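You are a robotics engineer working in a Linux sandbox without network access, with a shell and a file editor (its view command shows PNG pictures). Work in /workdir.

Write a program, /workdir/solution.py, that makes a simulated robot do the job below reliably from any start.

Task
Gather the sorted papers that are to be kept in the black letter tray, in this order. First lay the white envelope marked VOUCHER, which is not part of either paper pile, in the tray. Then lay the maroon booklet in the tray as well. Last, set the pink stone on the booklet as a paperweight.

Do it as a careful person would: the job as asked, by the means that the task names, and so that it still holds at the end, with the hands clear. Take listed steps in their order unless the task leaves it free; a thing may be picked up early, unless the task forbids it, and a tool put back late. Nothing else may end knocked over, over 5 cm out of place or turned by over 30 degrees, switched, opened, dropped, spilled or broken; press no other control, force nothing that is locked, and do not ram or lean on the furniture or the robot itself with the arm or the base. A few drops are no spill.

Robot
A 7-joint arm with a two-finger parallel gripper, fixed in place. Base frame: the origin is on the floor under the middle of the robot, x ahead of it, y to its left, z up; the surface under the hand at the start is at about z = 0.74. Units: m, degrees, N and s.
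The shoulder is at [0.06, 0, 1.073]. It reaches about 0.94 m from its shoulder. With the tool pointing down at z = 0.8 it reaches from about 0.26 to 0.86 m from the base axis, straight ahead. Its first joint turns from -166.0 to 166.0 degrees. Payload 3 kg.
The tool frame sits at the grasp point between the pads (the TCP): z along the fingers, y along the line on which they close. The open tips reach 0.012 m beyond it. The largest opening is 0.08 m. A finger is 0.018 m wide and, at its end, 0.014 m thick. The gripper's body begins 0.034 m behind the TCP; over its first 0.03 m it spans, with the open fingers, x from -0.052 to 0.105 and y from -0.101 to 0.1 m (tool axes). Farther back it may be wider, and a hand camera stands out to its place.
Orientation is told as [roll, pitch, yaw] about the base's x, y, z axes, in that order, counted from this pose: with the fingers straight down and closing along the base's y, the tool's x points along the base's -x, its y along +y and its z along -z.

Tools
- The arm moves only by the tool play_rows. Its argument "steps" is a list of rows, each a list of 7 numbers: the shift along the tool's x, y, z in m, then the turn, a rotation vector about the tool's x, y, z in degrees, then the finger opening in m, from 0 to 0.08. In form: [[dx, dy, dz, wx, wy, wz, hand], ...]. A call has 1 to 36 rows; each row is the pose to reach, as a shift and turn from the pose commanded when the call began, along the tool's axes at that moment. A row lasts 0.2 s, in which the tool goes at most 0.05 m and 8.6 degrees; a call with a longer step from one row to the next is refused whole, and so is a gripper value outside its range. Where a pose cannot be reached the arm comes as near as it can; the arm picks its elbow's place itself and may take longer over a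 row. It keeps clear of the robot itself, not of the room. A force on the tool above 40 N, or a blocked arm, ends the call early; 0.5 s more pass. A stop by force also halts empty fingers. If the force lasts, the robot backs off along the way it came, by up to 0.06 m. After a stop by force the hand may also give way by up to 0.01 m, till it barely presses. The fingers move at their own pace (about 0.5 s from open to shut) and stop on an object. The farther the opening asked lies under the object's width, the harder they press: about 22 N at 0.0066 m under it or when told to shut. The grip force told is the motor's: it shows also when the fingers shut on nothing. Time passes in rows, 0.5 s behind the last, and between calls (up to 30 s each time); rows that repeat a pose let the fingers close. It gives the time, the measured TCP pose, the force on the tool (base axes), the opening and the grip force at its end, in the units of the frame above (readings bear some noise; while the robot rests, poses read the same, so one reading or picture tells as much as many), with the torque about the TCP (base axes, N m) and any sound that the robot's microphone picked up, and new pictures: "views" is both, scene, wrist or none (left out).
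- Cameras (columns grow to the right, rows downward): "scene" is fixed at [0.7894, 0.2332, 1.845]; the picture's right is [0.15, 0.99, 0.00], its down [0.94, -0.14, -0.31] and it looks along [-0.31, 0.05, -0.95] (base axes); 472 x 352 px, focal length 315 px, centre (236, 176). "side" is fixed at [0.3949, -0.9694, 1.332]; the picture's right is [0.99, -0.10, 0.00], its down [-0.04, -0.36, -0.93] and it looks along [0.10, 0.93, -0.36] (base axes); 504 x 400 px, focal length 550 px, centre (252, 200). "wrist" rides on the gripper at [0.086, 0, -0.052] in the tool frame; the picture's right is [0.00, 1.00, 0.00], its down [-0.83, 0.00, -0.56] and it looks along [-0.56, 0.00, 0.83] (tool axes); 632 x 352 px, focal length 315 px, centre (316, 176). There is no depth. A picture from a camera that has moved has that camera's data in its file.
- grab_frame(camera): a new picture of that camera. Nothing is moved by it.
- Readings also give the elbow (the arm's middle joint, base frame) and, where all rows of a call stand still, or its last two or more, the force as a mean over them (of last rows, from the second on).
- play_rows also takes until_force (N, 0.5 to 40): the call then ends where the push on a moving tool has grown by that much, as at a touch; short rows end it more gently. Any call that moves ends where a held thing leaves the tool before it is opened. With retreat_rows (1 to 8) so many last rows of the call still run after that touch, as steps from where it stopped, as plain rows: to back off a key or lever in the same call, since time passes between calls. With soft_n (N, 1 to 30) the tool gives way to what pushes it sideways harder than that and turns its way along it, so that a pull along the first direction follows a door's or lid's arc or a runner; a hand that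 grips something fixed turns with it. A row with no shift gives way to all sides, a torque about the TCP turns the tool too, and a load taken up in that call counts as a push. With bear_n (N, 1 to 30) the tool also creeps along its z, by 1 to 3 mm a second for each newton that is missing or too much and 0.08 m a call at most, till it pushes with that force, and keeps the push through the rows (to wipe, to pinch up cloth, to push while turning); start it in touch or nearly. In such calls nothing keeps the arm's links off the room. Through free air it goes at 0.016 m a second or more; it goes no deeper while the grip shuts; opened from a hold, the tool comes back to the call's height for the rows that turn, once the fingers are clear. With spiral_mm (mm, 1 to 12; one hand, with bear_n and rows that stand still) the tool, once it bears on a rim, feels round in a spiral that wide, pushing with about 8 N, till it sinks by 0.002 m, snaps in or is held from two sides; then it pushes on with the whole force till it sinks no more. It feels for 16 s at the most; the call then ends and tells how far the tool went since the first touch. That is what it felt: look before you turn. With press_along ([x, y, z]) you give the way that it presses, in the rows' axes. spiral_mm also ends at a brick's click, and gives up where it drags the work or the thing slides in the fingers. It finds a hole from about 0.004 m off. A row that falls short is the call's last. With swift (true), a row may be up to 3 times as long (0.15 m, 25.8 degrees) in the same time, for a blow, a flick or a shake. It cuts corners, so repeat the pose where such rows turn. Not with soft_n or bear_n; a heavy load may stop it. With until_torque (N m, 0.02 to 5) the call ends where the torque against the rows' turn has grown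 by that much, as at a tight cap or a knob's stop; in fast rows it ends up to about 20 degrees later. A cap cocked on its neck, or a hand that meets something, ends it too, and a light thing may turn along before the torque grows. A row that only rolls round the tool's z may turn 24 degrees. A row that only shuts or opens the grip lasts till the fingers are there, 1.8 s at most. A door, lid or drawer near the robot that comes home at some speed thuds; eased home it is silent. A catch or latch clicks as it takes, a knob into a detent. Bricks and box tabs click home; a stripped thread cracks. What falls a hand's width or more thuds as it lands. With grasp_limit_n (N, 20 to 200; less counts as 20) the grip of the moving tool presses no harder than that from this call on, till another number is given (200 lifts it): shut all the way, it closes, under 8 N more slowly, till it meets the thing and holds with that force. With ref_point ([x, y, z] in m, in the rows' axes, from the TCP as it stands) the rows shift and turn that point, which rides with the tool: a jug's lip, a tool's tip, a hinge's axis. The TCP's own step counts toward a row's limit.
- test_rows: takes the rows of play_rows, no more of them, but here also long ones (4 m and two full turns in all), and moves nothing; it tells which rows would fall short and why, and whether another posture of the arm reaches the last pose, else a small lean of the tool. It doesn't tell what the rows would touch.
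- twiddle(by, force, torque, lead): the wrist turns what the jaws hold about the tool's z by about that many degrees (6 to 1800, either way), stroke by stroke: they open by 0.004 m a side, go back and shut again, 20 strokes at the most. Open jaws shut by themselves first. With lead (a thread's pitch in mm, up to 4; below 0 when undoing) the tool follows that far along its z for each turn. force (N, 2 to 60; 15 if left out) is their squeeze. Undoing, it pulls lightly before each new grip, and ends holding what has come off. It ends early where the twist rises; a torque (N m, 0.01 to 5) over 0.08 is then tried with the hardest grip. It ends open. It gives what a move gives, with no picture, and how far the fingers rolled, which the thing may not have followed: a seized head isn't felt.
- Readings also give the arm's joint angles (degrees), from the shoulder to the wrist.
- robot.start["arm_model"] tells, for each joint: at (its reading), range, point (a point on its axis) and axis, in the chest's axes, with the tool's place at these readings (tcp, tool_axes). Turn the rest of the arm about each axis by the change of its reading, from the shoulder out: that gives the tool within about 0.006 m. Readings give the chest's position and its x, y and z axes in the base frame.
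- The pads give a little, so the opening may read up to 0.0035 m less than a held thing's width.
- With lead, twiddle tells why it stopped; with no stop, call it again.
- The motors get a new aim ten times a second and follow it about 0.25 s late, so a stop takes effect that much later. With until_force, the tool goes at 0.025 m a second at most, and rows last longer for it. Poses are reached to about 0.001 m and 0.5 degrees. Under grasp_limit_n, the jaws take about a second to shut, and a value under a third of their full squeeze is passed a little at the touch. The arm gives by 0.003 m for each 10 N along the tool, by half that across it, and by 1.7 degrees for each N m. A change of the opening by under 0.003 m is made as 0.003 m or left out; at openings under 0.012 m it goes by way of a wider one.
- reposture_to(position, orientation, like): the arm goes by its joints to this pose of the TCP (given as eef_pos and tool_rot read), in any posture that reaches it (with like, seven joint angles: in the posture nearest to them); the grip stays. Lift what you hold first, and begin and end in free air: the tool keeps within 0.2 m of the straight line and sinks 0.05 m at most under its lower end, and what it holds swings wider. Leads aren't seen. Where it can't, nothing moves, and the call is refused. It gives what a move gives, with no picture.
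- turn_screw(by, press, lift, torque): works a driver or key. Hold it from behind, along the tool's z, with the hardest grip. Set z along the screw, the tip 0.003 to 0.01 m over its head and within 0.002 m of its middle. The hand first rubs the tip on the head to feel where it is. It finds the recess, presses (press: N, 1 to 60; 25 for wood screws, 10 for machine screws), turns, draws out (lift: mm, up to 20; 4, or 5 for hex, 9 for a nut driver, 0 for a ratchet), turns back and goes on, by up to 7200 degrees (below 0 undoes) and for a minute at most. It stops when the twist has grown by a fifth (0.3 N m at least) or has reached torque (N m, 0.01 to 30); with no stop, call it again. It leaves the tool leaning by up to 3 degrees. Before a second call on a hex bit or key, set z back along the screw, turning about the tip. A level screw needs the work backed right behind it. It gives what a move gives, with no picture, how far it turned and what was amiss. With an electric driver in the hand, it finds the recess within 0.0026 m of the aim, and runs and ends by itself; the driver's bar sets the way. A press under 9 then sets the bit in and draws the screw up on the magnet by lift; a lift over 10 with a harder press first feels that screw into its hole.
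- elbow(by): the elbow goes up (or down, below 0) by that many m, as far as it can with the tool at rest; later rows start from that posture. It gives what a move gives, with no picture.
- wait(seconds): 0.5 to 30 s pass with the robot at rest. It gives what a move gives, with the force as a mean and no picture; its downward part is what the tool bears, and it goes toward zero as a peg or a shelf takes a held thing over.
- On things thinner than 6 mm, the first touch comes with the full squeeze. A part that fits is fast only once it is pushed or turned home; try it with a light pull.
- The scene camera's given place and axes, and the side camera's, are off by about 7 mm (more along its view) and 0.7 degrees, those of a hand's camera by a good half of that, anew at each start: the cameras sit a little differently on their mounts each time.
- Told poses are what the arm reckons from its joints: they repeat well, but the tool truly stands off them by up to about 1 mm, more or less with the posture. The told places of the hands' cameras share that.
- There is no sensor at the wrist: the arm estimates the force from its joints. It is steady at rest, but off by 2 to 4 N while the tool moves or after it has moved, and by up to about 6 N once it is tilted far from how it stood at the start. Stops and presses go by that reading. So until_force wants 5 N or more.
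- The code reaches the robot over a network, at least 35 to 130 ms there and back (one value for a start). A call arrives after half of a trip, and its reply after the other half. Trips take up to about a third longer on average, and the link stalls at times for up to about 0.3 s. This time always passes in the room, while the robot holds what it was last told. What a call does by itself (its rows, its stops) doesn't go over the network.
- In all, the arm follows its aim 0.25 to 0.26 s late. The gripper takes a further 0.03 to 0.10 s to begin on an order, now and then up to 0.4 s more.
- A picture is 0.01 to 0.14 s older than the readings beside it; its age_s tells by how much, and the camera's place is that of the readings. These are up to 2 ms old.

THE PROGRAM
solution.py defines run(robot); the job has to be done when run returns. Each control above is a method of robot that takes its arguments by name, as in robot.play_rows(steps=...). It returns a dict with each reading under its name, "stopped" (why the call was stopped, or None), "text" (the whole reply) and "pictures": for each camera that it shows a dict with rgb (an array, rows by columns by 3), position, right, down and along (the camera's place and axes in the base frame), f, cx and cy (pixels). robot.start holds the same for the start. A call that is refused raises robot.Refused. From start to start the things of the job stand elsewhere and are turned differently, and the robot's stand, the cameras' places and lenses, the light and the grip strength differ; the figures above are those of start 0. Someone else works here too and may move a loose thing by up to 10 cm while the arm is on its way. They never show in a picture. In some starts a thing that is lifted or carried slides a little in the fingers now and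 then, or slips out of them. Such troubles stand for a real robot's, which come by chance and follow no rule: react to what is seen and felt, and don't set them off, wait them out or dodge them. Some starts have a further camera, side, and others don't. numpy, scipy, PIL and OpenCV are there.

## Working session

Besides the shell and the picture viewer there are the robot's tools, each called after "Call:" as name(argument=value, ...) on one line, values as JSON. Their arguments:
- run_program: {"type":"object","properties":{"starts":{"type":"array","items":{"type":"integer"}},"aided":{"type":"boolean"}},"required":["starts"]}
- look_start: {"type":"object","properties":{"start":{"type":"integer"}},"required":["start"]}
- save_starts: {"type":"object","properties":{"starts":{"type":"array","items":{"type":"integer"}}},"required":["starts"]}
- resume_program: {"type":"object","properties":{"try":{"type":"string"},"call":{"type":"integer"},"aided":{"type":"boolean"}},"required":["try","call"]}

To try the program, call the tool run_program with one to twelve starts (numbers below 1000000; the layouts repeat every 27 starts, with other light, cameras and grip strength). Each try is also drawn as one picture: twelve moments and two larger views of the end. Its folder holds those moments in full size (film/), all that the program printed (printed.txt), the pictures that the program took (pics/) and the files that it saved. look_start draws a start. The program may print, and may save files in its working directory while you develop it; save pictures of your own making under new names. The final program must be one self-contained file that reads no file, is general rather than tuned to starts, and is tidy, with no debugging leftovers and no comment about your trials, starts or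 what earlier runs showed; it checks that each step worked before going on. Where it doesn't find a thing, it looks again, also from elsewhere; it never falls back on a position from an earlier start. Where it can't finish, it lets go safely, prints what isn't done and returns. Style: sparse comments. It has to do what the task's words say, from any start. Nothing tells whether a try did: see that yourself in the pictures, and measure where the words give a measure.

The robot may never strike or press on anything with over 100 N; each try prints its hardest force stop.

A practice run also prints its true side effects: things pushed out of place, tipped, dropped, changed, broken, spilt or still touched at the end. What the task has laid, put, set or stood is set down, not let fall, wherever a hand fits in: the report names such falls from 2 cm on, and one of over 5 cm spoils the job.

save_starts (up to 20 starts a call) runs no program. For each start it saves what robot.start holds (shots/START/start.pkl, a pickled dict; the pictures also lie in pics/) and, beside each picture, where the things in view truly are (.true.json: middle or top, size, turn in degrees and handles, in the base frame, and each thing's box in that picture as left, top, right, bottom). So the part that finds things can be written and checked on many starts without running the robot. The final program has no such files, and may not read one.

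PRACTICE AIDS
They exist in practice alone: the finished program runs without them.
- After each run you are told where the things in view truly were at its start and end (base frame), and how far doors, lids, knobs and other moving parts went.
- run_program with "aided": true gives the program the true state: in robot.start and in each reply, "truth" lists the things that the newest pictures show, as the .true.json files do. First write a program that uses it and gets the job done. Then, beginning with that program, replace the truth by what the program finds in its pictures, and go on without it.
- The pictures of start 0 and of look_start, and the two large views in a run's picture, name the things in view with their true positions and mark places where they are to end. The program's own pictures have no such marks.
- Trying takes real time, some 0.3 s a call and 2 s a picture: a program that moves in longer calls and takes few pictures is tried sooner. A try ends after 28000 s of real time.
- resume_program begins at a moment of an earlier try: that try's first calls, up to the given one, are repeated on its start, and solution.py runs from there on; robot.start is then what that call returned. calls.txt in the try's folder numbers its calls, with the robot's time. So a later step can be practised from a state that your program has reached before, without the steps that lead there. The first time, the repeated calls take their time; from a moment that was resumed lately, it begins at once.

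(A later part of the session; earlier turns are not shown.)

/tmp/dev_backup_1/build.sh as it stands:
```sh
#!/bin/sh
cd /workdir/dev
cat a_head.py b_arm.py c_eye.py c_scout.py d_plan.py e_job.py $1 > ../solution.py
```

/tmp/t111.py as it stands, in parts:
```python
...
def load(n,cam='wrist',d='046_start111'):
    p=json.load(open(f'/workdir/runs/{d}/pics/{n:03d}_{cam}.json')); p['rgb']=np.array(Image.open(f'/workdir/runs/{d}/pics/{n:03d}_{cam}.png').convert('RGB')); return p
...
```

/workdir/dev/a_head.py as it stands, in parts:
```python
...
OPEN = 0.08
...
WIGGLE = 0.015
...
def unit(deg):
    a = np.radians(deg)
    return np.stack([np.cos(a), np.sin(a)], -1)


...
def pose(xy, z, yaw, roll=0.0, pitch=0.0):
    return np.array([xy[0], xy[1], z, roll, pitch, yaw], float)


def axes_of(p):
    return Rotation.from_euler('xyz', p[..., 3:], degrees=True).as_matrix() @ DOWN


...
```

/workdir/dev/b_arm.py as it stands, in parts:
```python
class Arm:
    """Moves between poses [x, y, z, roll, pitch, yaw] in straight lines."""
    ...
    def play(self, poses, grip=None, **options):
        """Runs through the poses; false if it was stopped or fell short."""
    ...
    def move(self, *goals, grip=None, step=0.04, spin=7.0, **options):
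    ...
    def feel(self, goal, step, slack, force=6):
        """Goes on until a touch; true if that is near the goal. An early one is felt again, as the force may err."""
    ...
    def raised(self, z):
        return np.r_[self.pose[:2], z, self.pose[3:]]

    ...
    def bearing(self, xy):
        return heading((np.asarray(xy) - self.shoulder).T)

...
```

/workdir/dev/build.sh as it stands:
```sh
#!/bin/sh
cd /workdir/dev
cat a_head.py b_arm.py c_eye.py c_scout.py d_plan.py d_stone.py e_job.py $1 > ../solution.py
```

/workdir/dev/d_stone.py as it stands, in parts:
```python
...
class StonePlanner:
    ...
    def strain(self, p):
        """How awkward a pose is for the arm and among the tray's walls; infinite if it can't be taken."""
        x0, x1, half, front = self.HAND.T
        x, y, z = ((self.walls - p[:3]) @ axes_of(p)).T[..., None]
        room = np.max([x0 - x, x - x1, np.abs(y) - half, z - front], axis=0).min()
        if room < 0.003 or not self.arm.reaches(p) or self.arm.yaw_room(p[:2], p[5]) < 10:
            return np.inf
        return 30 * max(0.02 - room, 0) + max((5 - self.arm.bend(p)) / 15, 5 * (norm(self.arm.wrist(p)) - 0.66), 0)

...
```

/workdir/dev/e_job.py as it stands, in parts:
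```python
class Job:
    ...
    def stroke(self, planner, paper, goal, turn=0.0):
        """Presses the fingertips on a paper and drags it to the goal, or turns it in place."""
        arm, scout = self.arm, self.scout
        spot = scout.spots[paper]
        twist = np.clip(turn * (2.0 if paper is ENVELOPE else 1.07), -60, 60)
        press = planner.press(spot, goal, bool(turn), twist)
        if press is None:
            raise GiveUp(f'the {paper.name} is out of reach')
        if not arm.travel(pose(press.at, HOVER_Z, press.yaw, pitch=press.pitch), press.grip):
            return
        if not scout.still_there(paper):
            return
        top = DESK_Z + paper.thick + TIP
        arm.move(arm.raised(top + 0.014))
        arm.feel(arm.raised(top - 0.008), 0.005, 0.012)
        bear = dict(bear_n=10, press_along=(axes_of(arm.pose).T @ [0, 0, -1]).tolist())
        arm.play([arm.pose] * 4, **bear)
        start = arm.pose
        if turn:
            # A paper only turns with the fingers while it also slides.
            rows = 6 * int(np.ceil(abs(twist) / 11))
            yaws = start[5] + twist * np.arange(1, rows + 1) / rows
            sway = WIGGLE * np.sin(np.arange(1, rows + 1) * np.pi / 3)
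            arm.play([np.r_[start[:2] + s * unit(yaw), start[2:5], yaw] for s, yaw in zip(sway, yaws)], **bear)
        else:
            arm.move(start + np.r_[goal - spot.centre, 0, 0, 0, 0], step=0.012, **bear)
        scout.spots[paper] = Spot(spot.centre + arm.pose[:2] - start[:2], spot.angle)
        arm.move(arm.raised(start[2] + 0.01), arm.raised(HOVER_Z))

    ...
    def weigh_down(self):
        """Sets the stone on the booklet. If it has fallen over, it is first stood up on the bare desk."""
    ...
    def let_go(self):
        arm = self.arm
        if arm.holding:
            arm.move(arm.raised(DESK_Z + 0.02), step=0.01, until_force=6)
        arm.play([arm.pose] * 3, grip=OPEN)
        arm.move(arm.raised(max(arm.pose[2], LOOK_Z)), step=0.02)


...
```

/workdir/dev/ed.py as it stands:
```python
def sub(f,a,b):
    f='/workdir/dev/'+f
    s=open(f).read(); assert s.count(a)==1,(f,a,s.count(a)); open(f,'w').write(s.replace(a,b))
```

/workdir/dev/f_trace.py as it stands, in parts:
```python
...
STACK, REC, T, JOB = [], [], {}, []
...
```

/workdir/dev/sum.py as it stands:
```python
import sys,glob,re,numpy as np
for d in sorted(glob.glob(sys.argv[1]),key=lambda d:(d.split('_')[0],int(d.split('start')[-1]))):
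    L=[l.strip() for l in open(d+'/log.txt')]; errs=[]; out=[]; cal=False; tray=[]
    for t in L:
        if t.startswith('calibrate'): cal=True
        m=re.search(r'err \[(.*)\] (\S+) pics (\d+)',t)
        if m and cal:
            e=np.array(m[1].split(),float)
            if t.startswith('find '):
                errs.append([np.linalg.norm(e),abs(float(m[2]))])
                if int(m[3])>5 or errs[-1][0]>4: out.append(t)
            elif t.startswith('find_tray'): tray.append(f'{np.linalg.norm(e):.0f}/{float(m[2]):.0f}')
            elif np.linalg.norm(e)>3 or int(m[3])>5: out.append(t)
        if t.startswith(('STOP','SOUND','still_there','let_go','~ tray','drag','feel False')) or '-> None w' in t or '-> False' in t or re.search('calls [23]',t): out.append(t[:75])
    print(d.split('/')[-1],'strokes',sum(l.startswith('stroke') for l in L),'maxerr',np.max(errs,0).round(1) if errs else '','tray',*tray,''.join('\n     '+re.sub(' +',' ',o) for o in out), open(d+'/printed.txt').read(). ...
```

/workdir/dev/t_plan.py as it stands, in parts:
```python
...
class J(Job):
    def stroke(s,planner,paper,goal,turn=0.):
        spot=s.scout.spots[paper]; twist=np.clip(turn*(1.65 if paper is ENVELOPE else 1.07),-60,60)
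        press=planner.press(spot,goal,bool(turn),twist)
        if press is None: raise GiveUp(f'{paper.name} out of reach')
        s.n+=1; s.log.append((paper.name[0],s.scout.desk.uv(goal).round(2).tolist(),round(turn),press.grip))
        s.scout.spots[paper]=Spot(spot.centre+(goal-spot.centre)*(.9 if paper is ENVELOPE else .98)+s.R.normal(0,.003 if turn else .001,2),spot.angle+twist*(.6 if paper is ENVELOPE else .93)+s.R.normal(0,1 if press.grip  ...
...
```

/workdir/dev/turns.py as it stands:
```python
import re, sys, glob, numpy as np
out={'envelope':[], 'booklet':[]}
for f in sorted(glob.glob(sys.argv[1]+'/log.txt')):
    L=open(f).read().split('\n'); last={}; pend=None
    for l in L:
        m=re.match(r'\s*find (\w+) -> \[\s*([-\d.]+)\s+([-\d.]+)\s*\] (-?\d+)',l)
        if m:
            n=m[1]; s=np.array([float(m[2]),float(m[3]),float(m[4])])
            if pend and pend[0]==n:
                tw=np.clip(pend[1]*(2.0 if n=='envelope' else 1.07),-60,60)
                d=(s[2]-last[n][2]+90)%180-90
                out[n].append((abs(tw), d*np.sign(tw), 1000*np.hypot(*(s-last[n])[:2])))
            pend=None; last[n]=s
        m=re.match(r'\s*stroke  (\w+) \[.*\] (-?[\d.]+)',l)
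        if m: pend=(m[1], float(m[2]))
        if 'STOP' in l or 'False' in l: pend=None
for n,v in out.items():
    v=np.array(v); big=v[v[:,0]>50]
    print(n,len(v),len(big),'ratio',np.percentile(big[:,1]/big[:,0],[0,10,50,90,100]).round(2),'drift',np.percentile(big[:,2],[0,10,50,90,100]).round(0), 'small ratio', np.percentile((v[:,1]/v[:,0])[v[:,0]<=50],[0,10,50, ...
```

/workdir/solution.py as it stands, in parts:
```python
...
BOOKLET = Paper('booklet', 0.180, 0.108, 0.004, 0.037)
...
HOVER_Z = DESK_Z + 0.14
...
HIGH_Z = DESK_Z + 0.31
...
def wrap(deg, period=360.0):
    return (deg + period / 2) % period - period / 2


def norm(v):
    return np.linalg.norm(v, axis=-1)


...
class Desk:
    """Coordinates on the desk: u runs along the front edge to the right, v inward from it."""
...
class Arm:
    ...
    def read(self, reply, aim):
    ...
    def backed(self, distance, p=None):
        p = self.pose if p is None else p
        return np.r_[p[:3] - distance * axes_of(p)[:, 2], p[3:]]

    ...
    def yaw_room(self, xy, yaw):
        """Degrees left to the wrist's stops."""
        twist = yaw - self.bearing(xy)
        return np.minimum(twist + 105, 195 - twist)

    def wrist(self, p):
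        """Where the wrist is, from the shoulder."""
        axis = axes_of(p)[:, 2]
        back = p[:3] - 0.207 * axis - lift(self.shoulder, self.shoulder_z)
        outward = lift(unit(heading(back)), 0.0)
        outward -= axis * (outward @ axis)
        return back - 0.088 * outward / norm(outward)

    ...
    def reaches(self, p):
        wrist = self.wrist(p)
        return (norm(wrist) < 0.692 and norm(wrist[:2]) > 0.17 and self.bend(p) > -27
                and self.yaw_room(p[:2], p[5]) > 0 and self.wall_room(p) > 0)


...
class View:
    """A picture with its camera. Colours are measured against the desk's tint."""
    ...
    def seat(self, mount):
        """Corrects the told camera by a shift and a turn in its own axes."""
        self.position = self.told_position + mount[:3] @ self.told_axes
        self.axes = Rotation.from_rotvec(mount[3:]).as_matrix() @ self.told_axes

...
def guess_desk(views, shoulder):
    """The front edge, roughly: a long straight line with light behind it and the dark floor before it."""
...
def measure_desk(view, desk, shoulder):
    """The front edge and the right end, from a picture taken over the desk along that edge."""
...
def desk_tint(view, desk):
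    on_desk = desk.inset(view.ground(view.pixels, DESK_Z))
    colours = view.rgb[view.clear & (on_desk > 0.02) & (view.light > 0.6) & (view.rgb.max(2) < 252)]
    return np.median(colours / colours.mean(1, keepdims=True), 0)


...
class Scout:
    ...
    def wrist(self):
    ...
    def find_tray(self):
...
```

```bash
cd /workdir; cat > dev/x_sway.py <<'E'


def run(robot):
    arm = Arm.__new__(Arm)
    arm.robot, arm.grip, arm.desk = robot, OPEN, None
    arm.pose = np.r_[robot.start['eef_pos'], robot.start['tool_rot']]
    home = arm.pose.copy(); home[3:5] = 0
    def press(xy, force, pitch, twist):
        arm.move(arm.raised(home[2] + 0.015))
        arm.move(np.r_[xy, home[2] + 0.015, 0, pitch, home[5] + twist])
        arm.feel(arm.raised(home[2] - 0.008), 0.005, 0.012)
        bear = dict(bear_n=force, press_along=(axes_of(arm.pose).T @ [0, 0, -1]).tolist())
        arm.play([arm.pose] * 4, **bear)
        return bear
    said = lambda ok: 'ok' if ok else (arm.stopped or 'short')[11:17]
    def slide(force, pitch, step):
        out = []
        for way in (1, -1, 1, -1):
            bear = press(arm.pose[:2], force, pitch, 0)
            goal = np.r_[home[:2] + (way > 0) * 0.05 * unit(home[5]), arm.pose[2:]]
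            out.append(said(arm.move(goal, step=step, **bear)))
        return out
    def sway(force, twist, direction):
        bear = press(home[:2], force, 0, twist)
        start = arm.pose
        s = WIGGLE * np.sin(np.arange(1, 19) * np.pi / 3)
        return said(arm.play([np.r_[start[:2] + k * unit(home[5] + direction), start[2:]] for k in s], **bear))
    for v in [(10, 0, .012), (10, 3, .012), (10, -3, .012), (14, 0, .012), (14, 3, .012), (14, -3, .012), (18, 0, .012), (18, 3, .012), (14, 3, .005)]:
        print('slide', v, slide(*v))
    for v in [(10, 45, 0), (10, 45, 90), (10, 80, 0), (10, 80, 90)]:
        print('sway', v, [sway(*v) for _ in range(3)])
E
cd dev; ./build.sh x_sway.py
```

```text
(no output)
```

Call:
resume_program(try="058_start165", call=136)

```text
start 165: the program ran to its end; ended at 565 s after 240 calls; force stops 7, the hardest at 40 N; side effects: maroon booklet is still touched; picture: runs/062_start165/film.png
truly, at the start (base frame, m): voucher envelope middle [0.44, -0.506, 0.741], turned -177.0 degrees; letter tray top [0.426, 0.094, 0.744], turned 79.0 degrees; maroon booklet middle [0.365, -0.195, 0.742], turned 150.0 degrees; rose quartz stone middle [0.749, 0.407, 0.803], turned -85.0 degrees
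truly, at the end (base frame, m): voucher envelope middle [0.382, 0.107, 0.745], turned 78.0 degrees; letter tray top [0.426, 0.094, 0.744], turned 79.0 degrees; maroon booklet middle [0.304, -0.168, 0.742], turned 149.0 degrees; rose quartz stone middle [0.749, 0.407, 0.803], turned -85.0 degrees; letter tray middle [0.426, 0.094, 0.772], turned 79.0 degrees
truly, parts that move: button of the front black pen slides from 0 (shut) to 6 (open) mm: -0 at the start, -0 to -0 on the way, -0 at the end
slide (10, 0, 0.012) ['ok', 'ok', 'row 2:', 'ok']
slide (10, 3, 0.012) ['ok', 'ok', 'ok', 'ok']
slide (10, -3, 0.012) ['ok', 'ok', 'ok', 'ok']
slide (14, 0, 0.012) ['ok', 'ok', 'ok', 'ok']
slide (14, 3, 0.012) ['ok', 'ok', 'ok', 'ok']
slide (14, -3, 0.012) ['ok', 'ok', 'ok', 'ok']
slide (18, 0, 0.012) ['ok', 'ok', 'ok', 'ok']
slide (18, 3, 0.012) ['ok', 'ok', 'ok', 'ok']
slide (14, 3, 0.005) ['row 9:', 'ok', 'ok', 'ok']
sway (10, 45, 0) ['ok', 'ok', 'ok']
sway (10, 45, 90) ['ok', 'ok', 'ok']
sway (10, 80, 0) ['ok', 'ok', 'ok']
sway (10, 80, 90) ['ok', 'ok', 'ok']
```

```bash
cd /workdir/dev; python3 - <<'E'
from ed import sub
sub('e_job.py', "bear_n=10,", "bear_n=14,")
sub('e_job.py', "2.0 if paper", "1.65 if paper")
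sub('e_job.py', """            # A paper only turns with the fingers while it also slides.
""", """            # A paper only turns with the fingers while it slides; along the arm's reach they may jam.
""")
sub('e_job.py', """            sway = WIGGLE * np.sin(np.arange(1, rows + 1) * np.pi / 3)
            arm.play([np.r_[start[:2] + s * unit(yaw), start[2:5], yaw] for s, yaw in zip(sway, yaws)], **bear)
""", """            sway = WIGGLE * np.outer(np.sin(np.arange(1, rows + 1) * np.pi / 3), unit(arm.bearing(start[:2]) + 90))
            arm.play([np.r_[start[:2] + s, start[2:5], yaw] for s, yaw in zip(sway, yaws)], **bear)
""")
E
sed -i 's/2.0 if/1.65 if/' turns.py; ./build.sh f_trace.py
```

```text
(no output)
```

Call:
run_program(starts=[165,167,173,181,184,189,191,193])

```text
start 165: the program ran to its end; ended at 344 s after 191 calls; force stops 0; side effects: none; picture: runs/063_start165/film.png
truly, at the start (base frame, m): voucher envelope middle [0.44, -0.506, 0.741], turned -177.0 degrees; letter tray top [0.426, 0.094, 0.744], turned 79.0 degrees; maroon booklet middle [0.365, -0.195, 0.742], turned 150.0 degrees; rose quartz stone middle [0.749, 0.407, 0.803], turned -85.0 degrees
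truly, at the end (base frame, m): voucher envelope middle [0.385, 0.107, 0.745], turned 79.0 degrees; letter tray top [0.426, 0.094, 0.744], turned 79.0 degrees; maroon booklet middle [0.377, 0.109, 0.747], turned -12.0 degrees; rose quartz stone middle [0.375, 0.111, 0.778], turned 164.0 degrees; letter tray middle [0.426, 0.094, 0.772], turned 79.0 degrees
truly, parts that move: button of the front black pen slides from 0 (shut) to 6 (open) mm: -0 at the start, -0 to -0 on the way, -0 at the end; button of the side black pen slides from 0 (shut) to 6 (open) mm: -0 at the start, -0 to -0 on the way, -0 at the end; button of the rear black pen slides from 0 (shut) to 6 (open) mm: -0 at the start, -0 to -0 on the way, -0 at the end; button of the blue pen slides from 0 (shut) to 6 (open) mm: -0 at the start, -0 to -0 on the way, -0 at the end; top pages of the notebook turns from 0 (shut) to 178 (open) degrees: -0 at the start, -0 to -0 on the way, -0 at the end; near louvred closet door turns from 0 (shut) to 75 (open) degrees: 0 at the start, 0 to 0 on the way, 0 at the end

start 167: the program ran to its end; ended at 313 s after 190 calls; force stops 0; side effects: none; picture: runs/063_start167/film.png
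truly, at the start (base frame, m): voucher envelope middle [0.669, -0.139, 0.741], turned 53.0 degrees; letter tray top [0.334, 0.355, 0.744], turned 142.0 degrees; maroon booklet middle [0.556, 0.021, 0.742], turned -139.0 degrees; rose quartz stone middle [0.312, 0.746, 0.803], turned -40.0 degrees; letter tray middle [0.334, 0.355, 0.773], turned 142.0 degrees
truly, at the end (base frame, m): voucher envelope middle [0.307, 0.322, 0.745], turned -38.0 degrees; letter tray top [0.334, 0.355, 0.744], turned 142.0 degrees; maroon booklet middle [0.304, 0.317, 0.747], turned 53.0 degrees; rose quartz stone middle [0.302, 0.321, 0.778], turned -130.0 degrees; letter tray middle [0.334, 0.355, 0.772], turned 142.0 degrees
truly, parts that move: button of the front black pen slides from 0 (shut) to 6 (open) mm: -0 at the start, -0 to -0 on the way, -0 at the end; button of the side black pen slides from 0 (shut) to 6 (open) mm: -0 at the start, -0 to -0 on the way, -0 at the end; button of the blue pen slides from 0 (shut) to 6 (open) mm: -0 at the start, -0 to -0 on the way, -0 at the end; top pages of the notebook turns from 0 (shut) to 178 (open) degrees: -0 at the start, -0 to -0 on the way, -0 at the end; near louvred closet door turns from 0 (shut) to 75 (open) degrees: 0 at the start, 0 to 0 on the way, 0 at the end

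start 173: the program ran to its end; ended at 362 s after 207 calls; force stops 0; side effects: none; picture: runs/063_start173/film.png
truly, at the start (base frame, m): voucher envelope middle [0.713, 0.004, 0.741], turned -124.0 degrees; letter tray top [0.358, 0.421, 0.744], turned 155.0 degrees; maroon booklet middle [0.654, 0.192, 0.742], turned -55.0 degrees; rose quartz stone middle [0.348, 0.782, 0.803], turned -40.0 degrees; letter tray middle [0.358, 0.421, 0.773], turned 155.0 degrees; navy box lid middle [0.254, 0.772, 0.759], turned -47.0 degrees; dried starfish middle [0.24, 0.797, 0.783], turned 3.0 degrees; navy keepsake box middle [0.254, 0.772, 0.755], turned -47.0 degrees; note sheet middle [0.454, 0.647, 0.74], its own corners [[0.366, 0.667, 0.74], [0.402, 0.574, 0.74], [0.542, 0.627, 0.74], [0.506, 0.721, 0.74]], 100% lying open
truly, at the end (base frame, m): voucher envelope middle [0.343, 0.391, 0.745], turned 155.0 degrees; letter tray top [0.358, 0.421, 0.744], turned 155.0 degrees; maroon booklet middle [0.339, 0.385, 0.747], turned 65.0 degrees; rose quartz stone middle [0.336, 0.388, 0.778], turned -131.0 degrees; letter tray middle [0.358, 0.421, 0.772], turned 155.0 degrees
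truly, parts that move: button of the front black pen slides from 0 (shut) to 6 (open) mm: -0 at the start, -0 to -0 on the way, -0 at the end; button of the rear black pen slides from 0 (shut) to 6 (open) mm: -0 at the start, -0 to -0 on the way, -0 at the end; button of the side black pen slides from 0 (shut) to 6 (open) mm: -0 at the start, -0 to -0 on the way, -0 at the end; button of the blue pen slides from 0 (shut) to 6 (open) mm: -0 at the start, -0 to -0 on the way, -0 at the end; top pages of the notebook turns from 0 (shut) to 178 (open) degrees: -0 at the start, -0 to -0 on the way, -0 at the end; near louvred closet door turns from 0 (shut) to 75 (open) degrees: 0 at the start, 0 to 0 on the way, 0 at the end

start 181: the program ran to its end; ended at 338 s after 183 calls; force stops 1, the hardest at 40 N; side effects: none; picture: runs/063_start181/film.png
truly, at the start (base frame, m): voucher envelope middle [0.801, -0.069, 0.741], turned -159.0 degrees; letter tray top [0.356, 0.353, 0.744], turned 140.0 degrees; maroon booklet middle [0.545, 0.084, 0.742], turned -44.0 degrees; rose quartz stone middle [0.383, 0.746, 0.803], turned -40.0 degrees
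truly, at the end (base frame, m): voucher envelope middle [0.329, 0.325, 0.745], turned -40.0 degrees; letter tray top [0.356, 0.353, 0.744], turned 140.0 degrees; maroon booklet middle [0.324, 0.319, 0.747], turned -130.0 degrees; rose quartz stone middle [0.32, 0.322, 0.778], turned -130.0 degrees; letter tray middle [0.356, 0.353, 0.772], turned 140.0 degrees
truly, parts that move: button of the front black pen slides from 0 (shut) to 6 (open) mm: -0 at the start, -0 to -0 on the way, -0 at the end; button of the side black pen slides from 0 (shut) to 6 (open) mm: -0 at the start, -0 to -0 on the way, -0 at the end; button of the blue pen slides from 0 (shut) to 6 (open) mm: -0 at the start, -0 to -0 on the way, -0 at the end; top pages of the notebook turns from 0 (shut) to 178 (open) degrees: -0 at the start, -0 to -0 on the way, -0 at the end; near louvred closet door turns from 0 (shut) to 75 (open) degrees: 0 at the start, 0 to 0 on the way, 0 at the end

start 184: the program ran to its end; ended at 358 s after 204 calls; force stops 1, the hardest at 40 N; side effects: none; picture: runs/063_start184/film.png
truly, at the start (base frame, m): voucher envelope middle [0.363, -0.401, 0.741], turned -24.0 degrees; letter tray top [0.444, 0.048, 0.744], turned -69.0 degrees; maroon booklet middle [0.495, -0.252, 0.742], turned 89.0 degrees; rose quartz stone middle [0.698, 0.307, 0.803], turned -85.0 degrees; button of the front black pen middle [0.702, -0.579, 0.867], slid to -0.0 (shut 0.0, open 0.006); black pen middle [0.719, -0.554, 0.803], turned 170.0 degrees; speckled pen cup middle [0.736, -0.559, 0.79], turned -90.0 degrees; letter tray middle [0.444, 0.048, 0.773], turned -69.0 degrees; stapled course notes middle [0.823, -0.28, 0.745], turned -88.0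 degrees; bank notice envelope middle [0.841, -0.308, 0.76], turned 179.0 degrees; stapled loan statement middle [0.835, -0.266, 0.745], turned -92.0 degrees; small return envelope middle [0.797, -0.471, 0.74], turned 4.0 degrees
truly, at the end (base frame, m): voucher envelope middle [0.404, 0.033, 0.745], turned 112.0 degrees; letter tray top [0.444, 0.048, 0.744], turned -69.0 degrees; maroon booklet middle [0.395, 0.032, 0.747], turned -158.0 degrees; rose quartz stone middle [0.393, 0.031, 0.778], turned -73.0 degrees; letter tray middle [0.444, 0.048, 0.772], turned -69.0 degrees; note sheet middle [0.678, 0.137, 0.74], its own corners [[0.63, 0.213, 0.74], [0.589, 0.122, 0.74], [0.726, 0.06, 0.74], [0.767, 0.152, 0.74]], 100% lying open
truly, parts that move: button of the front black pen slides from 0 (shut) to 6 (open) mm: -0 at the start, -0 to -0 on the way, -0 at the end; button of the side black pen slides from 0 (shut) to 6 (open) mm: -0 at the start, -0 to -0 on the way, -0 at the end; button of the blue pen slides from 0 (shut) to 6 (open) mm: -0 at the start, -0 to -0 on the way, -0 at the end; top pages of the notebook turns from 0 (shut) to 178 (open) degrees: -0 at the start, -0 to -0 on the way, -0 at the end; near louvred closet door turns from 0 (shut) to 75 (open) degrees: 0 at the start, 0 to 0 on the way, 0 at the end

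start 189: the program ran to its end; ended at 360 s after 201 calls; force stops 0; side effects: none; picture: runs/063_start189/film.png
truly, at the start (base frame, m): voucher envelope middle [0.741, -0.017, 0.741], turned -117.0 degrees; letter tray top [0.332, 0.426, 0.744], turned -42.0 degrees; maroon booklet middle [0.624, 0.16, 0.742], turned -107.0 degrees; rose quartz stone middle [0.277, 0.782, 0.803], turned -40.0 degrees; green highlighter cap middle [0.888, 0.189, 0.847], turned -118.0 degrees; letter tray middle [0.332, 0.426, 0.773], turned -42.0 degrees; button of the front black pen middle [0.906, 0.158, 0.867], slid to -0.0 (shut 0.0, open 0.006); teal marker cap middle [0.901, 0.226, 0.857], turned -119.0 degrees; button of the rear black pen middle [0.92, 0.236, 0.861], slid to -0.0 (shut 0.0, open 0.006); black pen middle [0.9, 0.188, 0.803], turned -145.0 degrees
truly, at the end (base frame, m): voucher envelope middle [0.302, 0.399, 0.745], turned 138.0 degrees; letter tray top [0.332, 0.426, 0.744], turned -42.0 degrees; maroon booklet middle [0.295, 0.392, 0.747], turned 48.0 degrees; rose quartz stone middle [0.292, 0.393, 0.778], turned -110.0 degrees; letter tray middle [0.332, 0.426, 0.772], turned -42.0 degrees
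truly, parts that move: button of the front black pen slides from 0 (shut) to 6 (open) mm: -0 at the start, -0 to -0 on the way, -0 at the end; button of the rear black pen slides from 0 (shut) to 6 (open) mm: -0 at the start, -0 to -0 on the way, -0 at the end; button of the side black pen slides from 0 (shut) to 6 (open) mm: -0 at the start, -0 to -0 on the way, -0 at the end; button of the blue pen slides from 0 (shut) to 6 (open) mm: -0 at the start, -0 to -0 on the way, -0 at the end; closet side desk drawer slides from 0 (shut) to 300 (open) mm: 0 at the start, 0 to 0 on the way, 0 at the end; top pages of the notebook turns from 0 (shut) to 178 (open) degrees: -0 at the start, -0 to -0 on the way, -0 at the end; near louvred closet door turns from 0 (shut) to 75 (open) degrees: 0 at the start, 0 to 0 on the way, 0 at the end

start 191: the program ran to its end; ended at 392 s after 212 calls; force stops 0; side effects: none; picture: runs/063_start191/film.png
truly, at the start (base frame, m): voucher envelope middle [0.691, -0.05, 0.741], turned 13.0 degrees; letter tray top [0.35, 0.245, 0.744], turned 21.0 degrees; maroon booklet middle [0.543, 0.051, 0.742], turned -45.0 degrees; rose quartz stone middle [0.312, 0.746, 0.803], turned -40.0 degrees; letter tray middle [0.35, 0.245, 0.772], turned 21.0 degrees
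truly, at the end (base frame, m): voucher envelope middle [0.334, 0.288, 0.745], turned 20.0 degrees; letter tray top [0.35, 0.245, 0.744], turned 21.0 degrees; maroon booklet middle [0.334, 0.296, 0.747], turned 110.0 degrees; rose quartz stone middle [0.332, 0.295, 0.778], turned -66.0 degrees; letter tray middle [0.35, 0.245, 0.772], turned 21.0 degrees
truly, parts that move: button of the front black pen slides from 0 (shut) to 6 (open) mm: -0 at the start, -0 to -0 on the way, -0 at the end; button of the side black pen slides from 0 (shut) to 6 (open) mm: -0 at the start, -0 to -0 on the way, -0 at the end; button of the blue pen slides from 0 (shut) to 6 (open) mm: -0 at the start, -0 to -0 on the way, -0 at the end; top pages of the notebook turns from 0 (shut) to 178 (open) degrees: -0 at the start, -0 to -0 on the way, -0 at the end; near louvred closet door turns from 0 (shut) to 75 (open) degrees: 0 at the start, 0 to 0 on the way, 0 at the end

start 193: the program ran to its end; ended at 376 s after 220 calls; force stops 0; side effects: none; picture: runs/063_start193/film.png
truly, at the start (base frame, m): voucher envelope middle [0.367, -0.534, 0.741], turned 81.0 degrees; letter tray top [0.445, 0.044, 0.744], turned 99.0 degrees; maroon booklet middle [0.31, -0.305, 0.742], turned -153.0 degrees; rose quartz stone middle [0.698, 0.307, 0.803], turned -85.0 degrees; letter tray middle [0.445, 0.044, 0.773], turned 99.0 degrees; note sheet middle [0.678, 0.137, 0.74], its own corners [[0.63, 0.213, 0.74], [0.589, 0.122, 0.74], [0.726, 0.061, 0.74], [0.767, 0.152, 0.74]], 100% lying open
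truly, at the end (base frame, m): voucher envelope middle [0.403, 0.04, 0.745], turned -81.0 degrees; letter tray top [0.445, 0.044, 0.744], turned 99.0 degrees; maroon booklet middle [0.395, 0.039, 0.747], turned 9.0 degrees; rose quartz stone middle [0.393, 0.036, 0.778], turned -81.0 degrees; letter tray middle [0.445, 0.044, 0.772], turned 99.0 degrees; note sheet middle [0.678, 0.137, 0.74], its own corners [[0.63, 0.213, 0.74], [0.589, 0.122, 0.74], [0.726, 0.061, 0.74], [0.767, 0.152, 0.74]], 100% lying open
truly, parts that move: button of the front black pen slides from 0 (shut) to 6 (open) mm: -0 at the start, -0 to -0 on the way, -0 at the end; button of the side black pen slides from 0 (shut) to 6 (open) mm: -0 at the start, -0 to -0 on the way, -0 at the end; button of the blue pen slides from 0 (shut) to 6 (open) mm: -0 at the start, -0 to -0 on the way, -0 at the end; top pages of the notebook turns from 0 (shut) to 178 (open) degrees: -0 at the start, -0 to -0 on the way, -0 at the end; near louvred closet door turns from 0 (shut) to 75 (open) degrees: 0 at the start, 0 to 0 on the way, 0 at the end
```

```bash
cd /workdir; python3 dev/turns.py 'runs/063_*'; grep -B1 STOP runs/063_*/log.txt | cut -c6-135; python3 dev/sum.py 'runs/063_*' | cut -c1-150 | head -20;  grep -E "find envelope|stroke  env" runs/063_start191/log.txt | cut -c1-150
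```

```text
envelope 21 14 ratio [0.35 0.36 0.42 0.58 0.58] drift [ 0.  2.  6. 12. 12.] small ratio [0.41 0.45 0.52 0.57 0.58]
booklet 10 4 ratio [0.88 0.89 0.93 0.96 0.96] drift [1. 1. 1. 1. 1.] small ratio [0.89 0.91 0.97 0.98 0.99]
063_start181/log.txt- stroke  booklet [0.281 0.102] 88.834
063_start181/log.txt:   STOP #99 stopped in row 25: the force on the tool passed its limit at 40 N (the readings are from after th

063_start184/log.txt- stroke  envelope [0.453 0.093] -66.760
063_start184/log.txt:   STOP #38 stopped in row 26: the force on the tool passed its limit at 40 N (the readings are from after th

063_start191/log.txt-   feel True [ 0. -1. -1.] calls 1 [-0.8, 0.4, -1.5] False
063_start191/log.txt:     STOP #177 stopped in row 5: the held thing left the tool; the commanded pose is now the measured one

063_start193/log.txt-   feel True [-0. -1.  0.] calls 1 [-0.2, 1.4, 1.7] False
063_start193/log.txt:     STOP #170 stopped in row 4: the held thing left the tool; the commanded pose is now the measured one

063_start193/log.txt-   feel True [-0. -0. -0.] calls 1 [0.5, 1.1, 0.6] False
063_start193/log.txt:     STOP #188 stopped in row 4: the held thing left the tool; the commanded pose is now the measured one
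063_start165 strokes 9 maxerr  tray  
063_start167 strokes 8 maxerr  tray  
063_start173 strokes 11 maxerr  tray  
063_start181 strokes 9 maxerr  tray 
     STOP #99 stopped in row 25: the force on the tool passed its limit at 40 N  
063_start184 strokes 10 maxerr  tray 
     STOP #38 stopped in row 26: the force on the tool passed its limit at 40 N 
     feel True [ 0. 0. 15.] calls 2 [0.4, -0.5, -0.1] True 
063_start189 strokes 11 maxerr  tray  
063_start191 strokes 10 maxerr  tray 
     STOP #177 stopped in row 5: the held thing left the tool; the commanded pos
     carry_stone [ 0.333 0.296 0.776 0. 15. 111.191] -> False w 0.
     move_stone [-0.351 0.459] foot 0.774 tilt 0 -> False w 0.0798 q [ 51. 4 
063_start193 strokes 8 maxerr  tray 
     STOP #170 stopped in row 4: the held thing left the tool; the commanded pos
     carry_stone [ 0.395 0.038 0.778 0. 10. 5.585] -> False w 0.0 q [2
     move_stone [-0.306 0.462] foot 0.776 tilt 0 -> False w 0.08 q [20. 47. 6.
     STOP #188 stopped in row 4: the held thing left the tool; the commanded pos
     carry_stone [ 0.396 0.037 0.778 0. 10. 5.593] -> False w 0.0 q [2
     move_stone [-0.308 0.465] foot 0.774 tilt 0 -> False w 0.0798 q [25. 48. - 
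 find envelope -> [0.481 0.162] 58  pics 1 #21
 stroke  envelope [0.518 0.085]
 find envelope -> [0.518 0.101] 58  pics 1 #30
 stroke  envelope [0.518 0.101] -57.594
 find envelope -> [0.524 0.11 ] 23  pics 1 #39
 stroke  envelope [0.524 0.11 ] -22.907
 find envelope -> [0.533 0.112] 1  pics 1 #48
 stroke  envelope [0.498 0.023]
 find envelope -> [0.507 0.037] 2  pics 1 #57
 stroke  envelope [0.498 0.015]
 find envelope -> [0.502 0.019] 2  pics 1 #70
 find envelope -> [-0.01   0.147] 66  pics 1 #89
```

```bash
cd /workdir; cat dev/x_res2.py | head -50; sed -n 140,150p runs/057_start159/calls.txt
```

```text
def run(robot):
    arm = Arm.__new__(Arm); arm.robot = robot; arm.grip = OPEN; arm.desk = None
    s = robot.start
    arm.pose = np.r_[s['eef_pos'], s['tool_rot']]
    home = arm.pose.copy(); home[3:5] = 0
    def env():
        for t in robot.grab_frame(camera='wrist')['truth']:
            if t['name'] == 'voucher envelope': return t
    for pitch, n in ((3, 14), (7, 14), (12, 14), (0, 14), (7, 10)):
        out, eff = '', []
        for k in range(16):
            arm.move(arm.raised(0.84)); e = env()
            yaw = home[5] - 20 + wrap(e['yaw'] + 90 - home[5] + 20, 180)
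            twist = 60 if yaw < home[5] - 20 else -60
            p = pose(e['centre'][:2], 0.77, yaw, pitch=pitch)
            arm.move(p)
            arm.feel(arm.raised(0.746), 0.005, 0.012)
            bear = dict(bear_n=n, press_along=(axes_of(arm.pose).T @ [0, 0, -1]).tolist())
            arm.play([arm.pose] * 4, **bear)
            start = arm.pose; rows = 36
            yaws = start[5] + twist * np.arange(1, rows + 1) / rows
            sway = WIGGLE * np.sin(np.arange(1, rows + 1) * np.pi / 3)
            arm.play([np.r_[start[:2] + s * unit(yaw), start[2:5], yaw] for s, yaw in zip(sway, yaws)], **bear)
            out += 'X' if arm.stopped else '.'
            if not arm.stopped:
                back = home[:2] - e['centre'][:2]; back *= norm(back) > 0.02
                if norm(back): arm.move(arm.pose + np.r_[back, 0, 0, 0, 0], step=0.012, **bear)
                arm.move(arm.raised(0.84)); f = env()
                if not norm(back): eff.append((wrap(f['yaw'] - e['yaw']) / twist, norm(np.subtract(f['centre'], e['centre']))))
        print(pitch, n, out, np.mean(eff, 0).round(3) if eff else '', len(eff))
    arm.move(arm.raised(0.8))
140 245.3 s play_rows
141 246.5 s play_rows
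142 247.9 s play_rows
143 249.7 s play_rows
144 251.3 s play_rows
145 252.9 s play_rows
146 258.1 s play_rows
147 259.1 s play_rows
148 259.2 s grab_frame
149 264.6 s play_rows
150 266.6 s play_rows
```

```bash
cd /workdir/dev; python3 - <<'E'
from ed import sub
sub('e_job.py', "1.65 if paper", "2.0 if paper")
E
sed -i 's/1.65 if/2.0 if/' turns.py
cat > mkresume.py <<'E'
"""mkresume.py RUN TAIL: builds a solution.py that restores the job's state of RUN and runs TAIL's go(job)."""
import sys, pickle, os, re, numpy as np
os.system('/workdir/dev/build.sh'); sys.path.insert(0, '/workdir')
from solution import *
R = pickle.load(open(f'/workdir/runs/{sys.argv[1]}/rec.pkl', 'rb'))
sv = [x for x in R if x['tag'] == 'survey']; st = R[0]['reply']
sh = (np.array(st['chest position']) + st['arm_model']['point'][0])[:2]
v = View([x for x in sv if x['cam'] == 'wrist'][-1]['pic'], 0.08); mount = R[-1]['mount']
g = guess_desk([View(x['pic'], 0.08 if x['cam'] == 'wrist' else None) for x in sv[:-1]], sh)
desk = measure_desk(v, g, sh); tint = desk_tint(v, desk); v.seat(mount); desk = measure_desk(v, desk, sh)
os.system('/workdir/dev/build.sh f_trace.py')
open('/workdir/solution.py', 'a').write(f'''
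def _run(robot):
    robot.start = dict(robot.start, **{{'arm_model': {{'point': [{list(st['arm_model']['point'][0])!r}]}}, 'chest position': {list(st['chest position'])!r}}})
    job = Job(robot); JOB.append(job); s = job.scout
    job.arm.pose[5] = job.arm.bearing(job.arm.pose[:2]) + 45 + wrap(job.arm.pose[5] - job.arm.bearing(job.arm.pose[:2]) - 45)
    job.arm.desk = s.desk = Desk({float(desk.yaw)}, {desk.origin.tolist()}, {float(desk.end)})
    s.tint, s.mount = np.array({tint.tolist()}), np.array({mount.tolist()})
    try:
        s.spots[BOOKLET] = s.find_tray()
        go(job)
    except GiveUp as e:
        job.let_go(); print('GAVE UP', e)
''' + open('/workdir/dev/' + sys.argv[2]).read())
E
cat > y_weigh.py <<'E'
def go(job):
    job.weigh_down(); job.arm.move(job.arm.raised(HIGH_Z))
E
python3 mkresume.py 057_start159 y_weigh.py
```

```text
(no output)
```

Call:
resume_program(try="057_start159", call=147)

```text
start 159: the program ran to its end; ended at 827 s after 334 calls; force stops 1, the hardest at 40 N; side effects: rose quartz tipped; picture: runs/064_start159/film.png
truly, at the start (base frame, m): voucher envelope middle [0.697, -0.109, 0.741], turned -64.0 degrees; letter tray top [0.393, 0.328, 0.744], turned -58.0 degrees; maroon booklet middle [0.766, 0.063, 0.742], turned -131.0 degrees; rose quartz stone middle [0.383, 0.746, 0.803], turned -40.0 degrees
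truly, at the end (base frame, m): voucher envelope middle [0.357, 0.302, 0.745], turned 121.0 degrees; letter tray top [0.394, 0.326, 0.744], turned -59.0 degrees; maroon booklet middle [0.351, 0.301, 0.747], turned 31.0 degrees; rose quartz stone middle [0.341, 0.292, 0.773], turned 50.0 degrees; letter tray middle [0.394, 0.326, 0.772], turned -59.0 degrees
truly, parts that move: button of the front black pen slides from 0 (shut) to 6 (open) mm: -0 at the start, -0 to -0 on the way, -0 at the end; button of the rear black pen slides from 0 (shut) to 6 (open) mm: -0 at the start, -0 to -0 on the way, -0 at the end; button of the side black pen slides from 0 (shut) to 6 (open) mm: -0 at the start, -0 to -0 on the way, -0 at the end; button of the blue pen slides from 0 (shut) to 6 (open) mm: -0 at the start, -0 to -0 on the way, -0 at the end; top pages of the notebook turns from 0 (shut) to 178 (open) degrees: -0 at the start, -0 to -0 on the way, -0 at the end; near louvred closet door turns from 0 (shut) to 75 (open) degrees: 0 at the start, 0 to 0 on the way, 0 at the end
```

```bash
cd /workdir; grep -v -E "find_tray|find booklet|carry_stone" runs/064_start159/log.txt | cut -c1-170 | head -70
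```

```text
 find_stone -> [-0.125  0.346] foot 0.740 tilt 148  pics 3 #18
   plan None None
     feel True [ 2.  0. 21.] calls 1 [0.2, 1.6, 2.5] True
   drag_stone [-0.125  0.346] foot 0.740 tilt 148 -> None  #27
 move_stone [-0.125  0.346] foot 0.740 tilt 148 -> False w 0.0 q [ 37.  41.  24.  99. -21.  45. -52.] #27
 find_stone -> [-0.13   0.341] foot 0.740 tilt 133  pics 2 #36
   plan None None
     feel True [ 1.  0. 24.] calls 1 [-1.2, 0.9, 3.2] True
   drag_stone [-0.13   0.341] foot 0.740 tilt 133 -> None  #45
 move_stone [-0.13   0.341] foot 0.740 tilt 133 -> False w 0.0 q [ 60.  38.  -1. 100.   1.  42. -65.] #45
 find_stone -> [-0.136  0.334] foot 0.740 tilt 134  pics 2 #53
   plan [  0.412   0.544   0.774  20.     10.    177.916] [  0.674   0.068   0.774  20.     10.    177.916]
   feel True [ 0. -0.  1.] calls 1 [-0.3, 1.9, 2.9] False
     feel True [-1. -1. 15.] calls 1 [-0.2, 1.8, -3.1] True
 move_stone [-0.136  0.334] foot 0.740 tilt 134 -> True w 0.0797 q [  36.   32.  -25.  117.  -18.   32. -146.] #68
 find_stone -> [0.382 0.181] foot 0.740 tilt 125  pics 2 #80
   plan [ 0.672  0.071  0.776 10.    40.    25.301] [  0.688   0.058   0.787 -25.    -20.      5.301]
 move_stone [0.382 0.181] foot 0.740 tilt 125 -> False w 0.0797 q [ 16.  73. -26.  31.  19. 118. -21.] #85
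 find_stone -> [0.382 0.181] foot 0.740 tilt 125  pics 2 #98
   plan [ 0.672  0.071  0.776 10.    40.    25.33 ] [  0.688   0.058   0.787 -25.    -20.      5.33 ]
 move_stone [0.382 0.181] foot 0.740 tilt 125 -> False w 0.0797 q [ 12.  72. -12.  29.   8. 118. -17.] #104
 find_stone -> [0.38  0.178] foot 0.740 tilt 167  pics 2 #116
   plan [  0.672   0.073   0.785 -25.     35.     -1.716] [  0.686   0.049   0.787  25.    -20.      8.284]
   stone_still_there -> False  #124
 move_stone [0.38  0.178] foot 0.740 tilt 167 -> False w 0.0797 q [ 18.  76. -11.  30.  -7. 113.   5.] #124
 find_stone -> [0.38  0.178] foot 0.740 tilt 166  pics 2 #135
   plan [  0.672   0.073   0.785 -25.     35.     -1.713] [  0.686   0.049   0.787  25.    -20.      8.287]
   stone_still_there -> False  #142
 move_stone [0.38  0.178] foot 0.740 tilt 166 -> False w 0.0797 q [ 18.  75. -10.  32.  -8. 112.   5.] #142
 find_stone -> [0.38  0.178] foot 0.740 tilt 166  pics 2 #153
   plan [  0.673   0.072   0.786 -15.     40.      7.281] [  0.686   0.049   0.788  25.    -20.      7.281]
 move_stone [0.38  0.178] foot 0.740 tilt 166 -> False w 0.0797 q [ 16.  75. -11.  27.  -3. 118.  -4.] #159
 find_stone -> [0.381 0.181] foot 0.740 tilt 125  pics 2 #170
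   plan [ 0.672  0.069  0.776 20.    35.    37.346] [  0.687   0.057   0.787 -25.    -20.      7.346]
 move_stone [0.381 0.181] foot 0.740 tilt 125 -> False w 0.0797 q [ 10.  75. -12.  25.  11. 119. -27.] #176
 find_stone -> [0.382 0.181] foot 0.740 tilt 124  pics 2 #187
   plan [  0.671   0.066   0.775  20.    -15.     64.326] [  0.69    0.055   0.775 -20.     35.     64.326]
   feel True [-0. -0. -0.] calls 2 [0.1, -0.2, 0.9] False
   STOP #198 stopped in row 1: the force on the tool passed its limit at 40 N (the readings are from after the stop); the commanded pose is now the measured one
     feel True [ 0.  0. 21.] calls 1 [0.4, 1.2, -1.4] True
 move_stone [0.382 0.181] foot 0.740 tilt 124 -> True w 0.08 q [ 62.  54. -51. 103.   1.  48. -49.] #203
 find_stone -> [0.41  0.179] foot 0.740 tilt 82  pics 2 #216
   plan [ 0.689  0.049  0.776 20.    30.    47.225] [  0.689   0.058   0.778 -25.    -20.     -2.775]
 move_stone [0.41  0.179] foot 0.740 tilt 82 -> False w 0.08 q [ 10.  76. -14.  24.   9. 115. -39.] #222
 find_stone -> [0.41 0.18] foot 0.740 tilt 79  pics 2 #232
   plan [ 0.689  0.049  0.775 20.    30.    50.227] [  0.689   0.058   0.778 -25.    -20.      0.227]
   feel True [ 1. -0.  0.] calls 1 [0.6, 3.6, -0.1] False
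     feel True [-0. -1. 11.] calls 1 [-2.5, -1.3, -0.3] True
 move_stone [0.41 0.18] foot 0.740 tilt 79 -> True w 0.08 q [ 63.  44. -50. 122.   5.  19.  24.] #247
 find_stone -> [0.404 0.189] foot 0.740 tilt 0  pics 2 #260
   plan [ 0.691  0.057  0.764  0.     0.    30.186] [ 0.355  0.299  0.774  0.     0.    30.186]
   feel True [-0. -0. -1.] calls 1 [-0.4, 1.5, 1.2] False
     STOP #272 stopped in row 5: the held thing left the tool; the commanded pose is now the measured one
 move_stone [0.404 0.189] foot 0.740 tilt 0 -> False w 0.08 q [ 30.  12. -17. 127.   5.  42. -20.] #274
 find_stone -> [0.403 0.152] foot 0.740 tilt 144  pics 2 #280
   plan [  0.662   0.03    0.774 -20.     15.    175.011] [  0.356   0.301   0.788  25.     -5.    145.011]
   feel True [ 0. -0. -0.] calls 1 [-1.6, -0.3, 3.9] False
     feel True [-0.  0. 10.] calls 1 [0.9, 2.5, -1.7] True
 move_stone [0.403 0.152] foot 0.740 tilt 144 -> True w 0.0797 q [ 21.  20.  24. 128.  -8.  60. -94.] #294
 find_stone -> [-0.009  0.092] foot 0.750 tilt 135  pics 4 #306
   plan [  0.334   0.282   0.784   0.     20.    -27.901] [  0.356   0.3     0.784 -20.     25.    -37.901]
   feel True [0. 0. 1.] calls 1 [0.7, 1.6, -0.5] False
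     feel True [-0. -0. 12.] calls 1 [1.4, 2.3, -4.2] True
 move_stone [-0.009  0.092] foot 0.750 tilt 135 -> True w 0.08 q [ 38.  20.  -1. 127.  20.  62.  56.] #319
 find_stone -> [-0.008  0.109] foot 0.750 tilt 132  pics 2 #326
```

```bash
cd /workdir/dev; python3 - <<'E'
from ed import sub
sub('d_stone.py', """        if room < 0.003 or not self.arm.reaches(p) or self.arm.yaw_room(p[:2], p[5]) < 10:
            return np.inf
""", """        above = np.r_[self.arm.backed(0.08, p)[:2], HOVER_Z, p[3:]]
        if room < 0.003 or not self.arm.reaches(p) or self.arm.yaw_room(p[:2], p[5]) < 10:
            return np.inf
        if norm(self.arm.wrist(above)) > 0.7:
            return np.inf
""")
E
cd ..; dev/build.sh; python3 - <<'E'
import sys,pickle; sys.path.insert(0,'/workdir')
from solution import *
import glob,re
class R: start=pickle.load(open('/workdir/runs/057_start159/rec.pkl','rb'))[0]['reply']
arm=Arm(R); print(arm.shoulder, arm.shoulder_z)
# wrist distance at hover for every recorded pick, with outcome
for f in sorted(glob.glob('runs/0[4-6]*/log.txt')):
    L=open(f).read().split('\n')
    for i,l in enumerate(L):
        m=re.match(r'\s*plan \[(.*?)\]',l)
        if m:
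            p=np.array(m[1].split(),float); b=arm.backed(0.08,p); b[2]=max(b[2],HOVER_Z)
            d=norm(arm.wrist(b))
            if d>0.675: print(f[5:17], round(norm(arm.wrist(p)),3), round(d,3), p[3:].round(), L[i+1].strip()[:22], end=' | ')
E
```

```text
[0.0599 0.0001] 1.073
045_start128 0.69 0.68 [  0.   5. 228.] feel True [-0. -0. -1. | 047_start118 0.69 0.679 [  0.   5. 231.] feel True [-0.  0. -1. | 049_start131 0.69 0.68 [ 0. -5. 51.] feel True [-1. -1. -1. | 049_start133 0.686 0.682 [ 0.  0. 54.] feel True [-0.  0. -0. | 050_start145 0.689 0.678 [  0.   5. 231.] feel True [ 1. -1. -0. | 050_start148 0.682 0.677 [ 5.  0. 54.] feel True [-0. -0.  1. | 057_start152 0.691 0.68 [  0.   5. 231.] feel True [-0.  1.  1. | 057_start155 0.69 0.68 [  0.   5. 231.] feel True [-0.  1. -1. | 057_start158 0.69 0.679 [ 0. -5. 51.] feel True [ 0. -0. -0. | 058_start160 0.684 0.681 [ 0.  0. 51.] feel True [0. 0. 0.] c | 063_start193 0.664 0.676 [ 0. 10.  6.] feel True [-0. -0. -0. | 064_start159 0.69 0.738 [10. 40. 25.] move_stone [0.382 0.18 | 064_start159 0.69 0.738 [10. 40. 25.] move_stone [0.382 0.18 | 064_start159 0.675 0.719 [-25.  35.  -2.] stone_still_there -> F | 064_start159 0.675 0.719 [-25.  35.  -2.] stone_still_there -> F | 064_start159 0.684 0.731 [-15.  40.   7.] move_stone [0.38  0.17 | 064_start159 0.685 0.732 [20. 35. 37.] move_stone [0.381 0.18 | 064_start159 0.683 0.726 [20. 30. 47.] move_stone [0.41  0.17 | 064_start159 0.682 0.724 [20. 30. 50.] feel True [ 1. -0.  0. | 
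```

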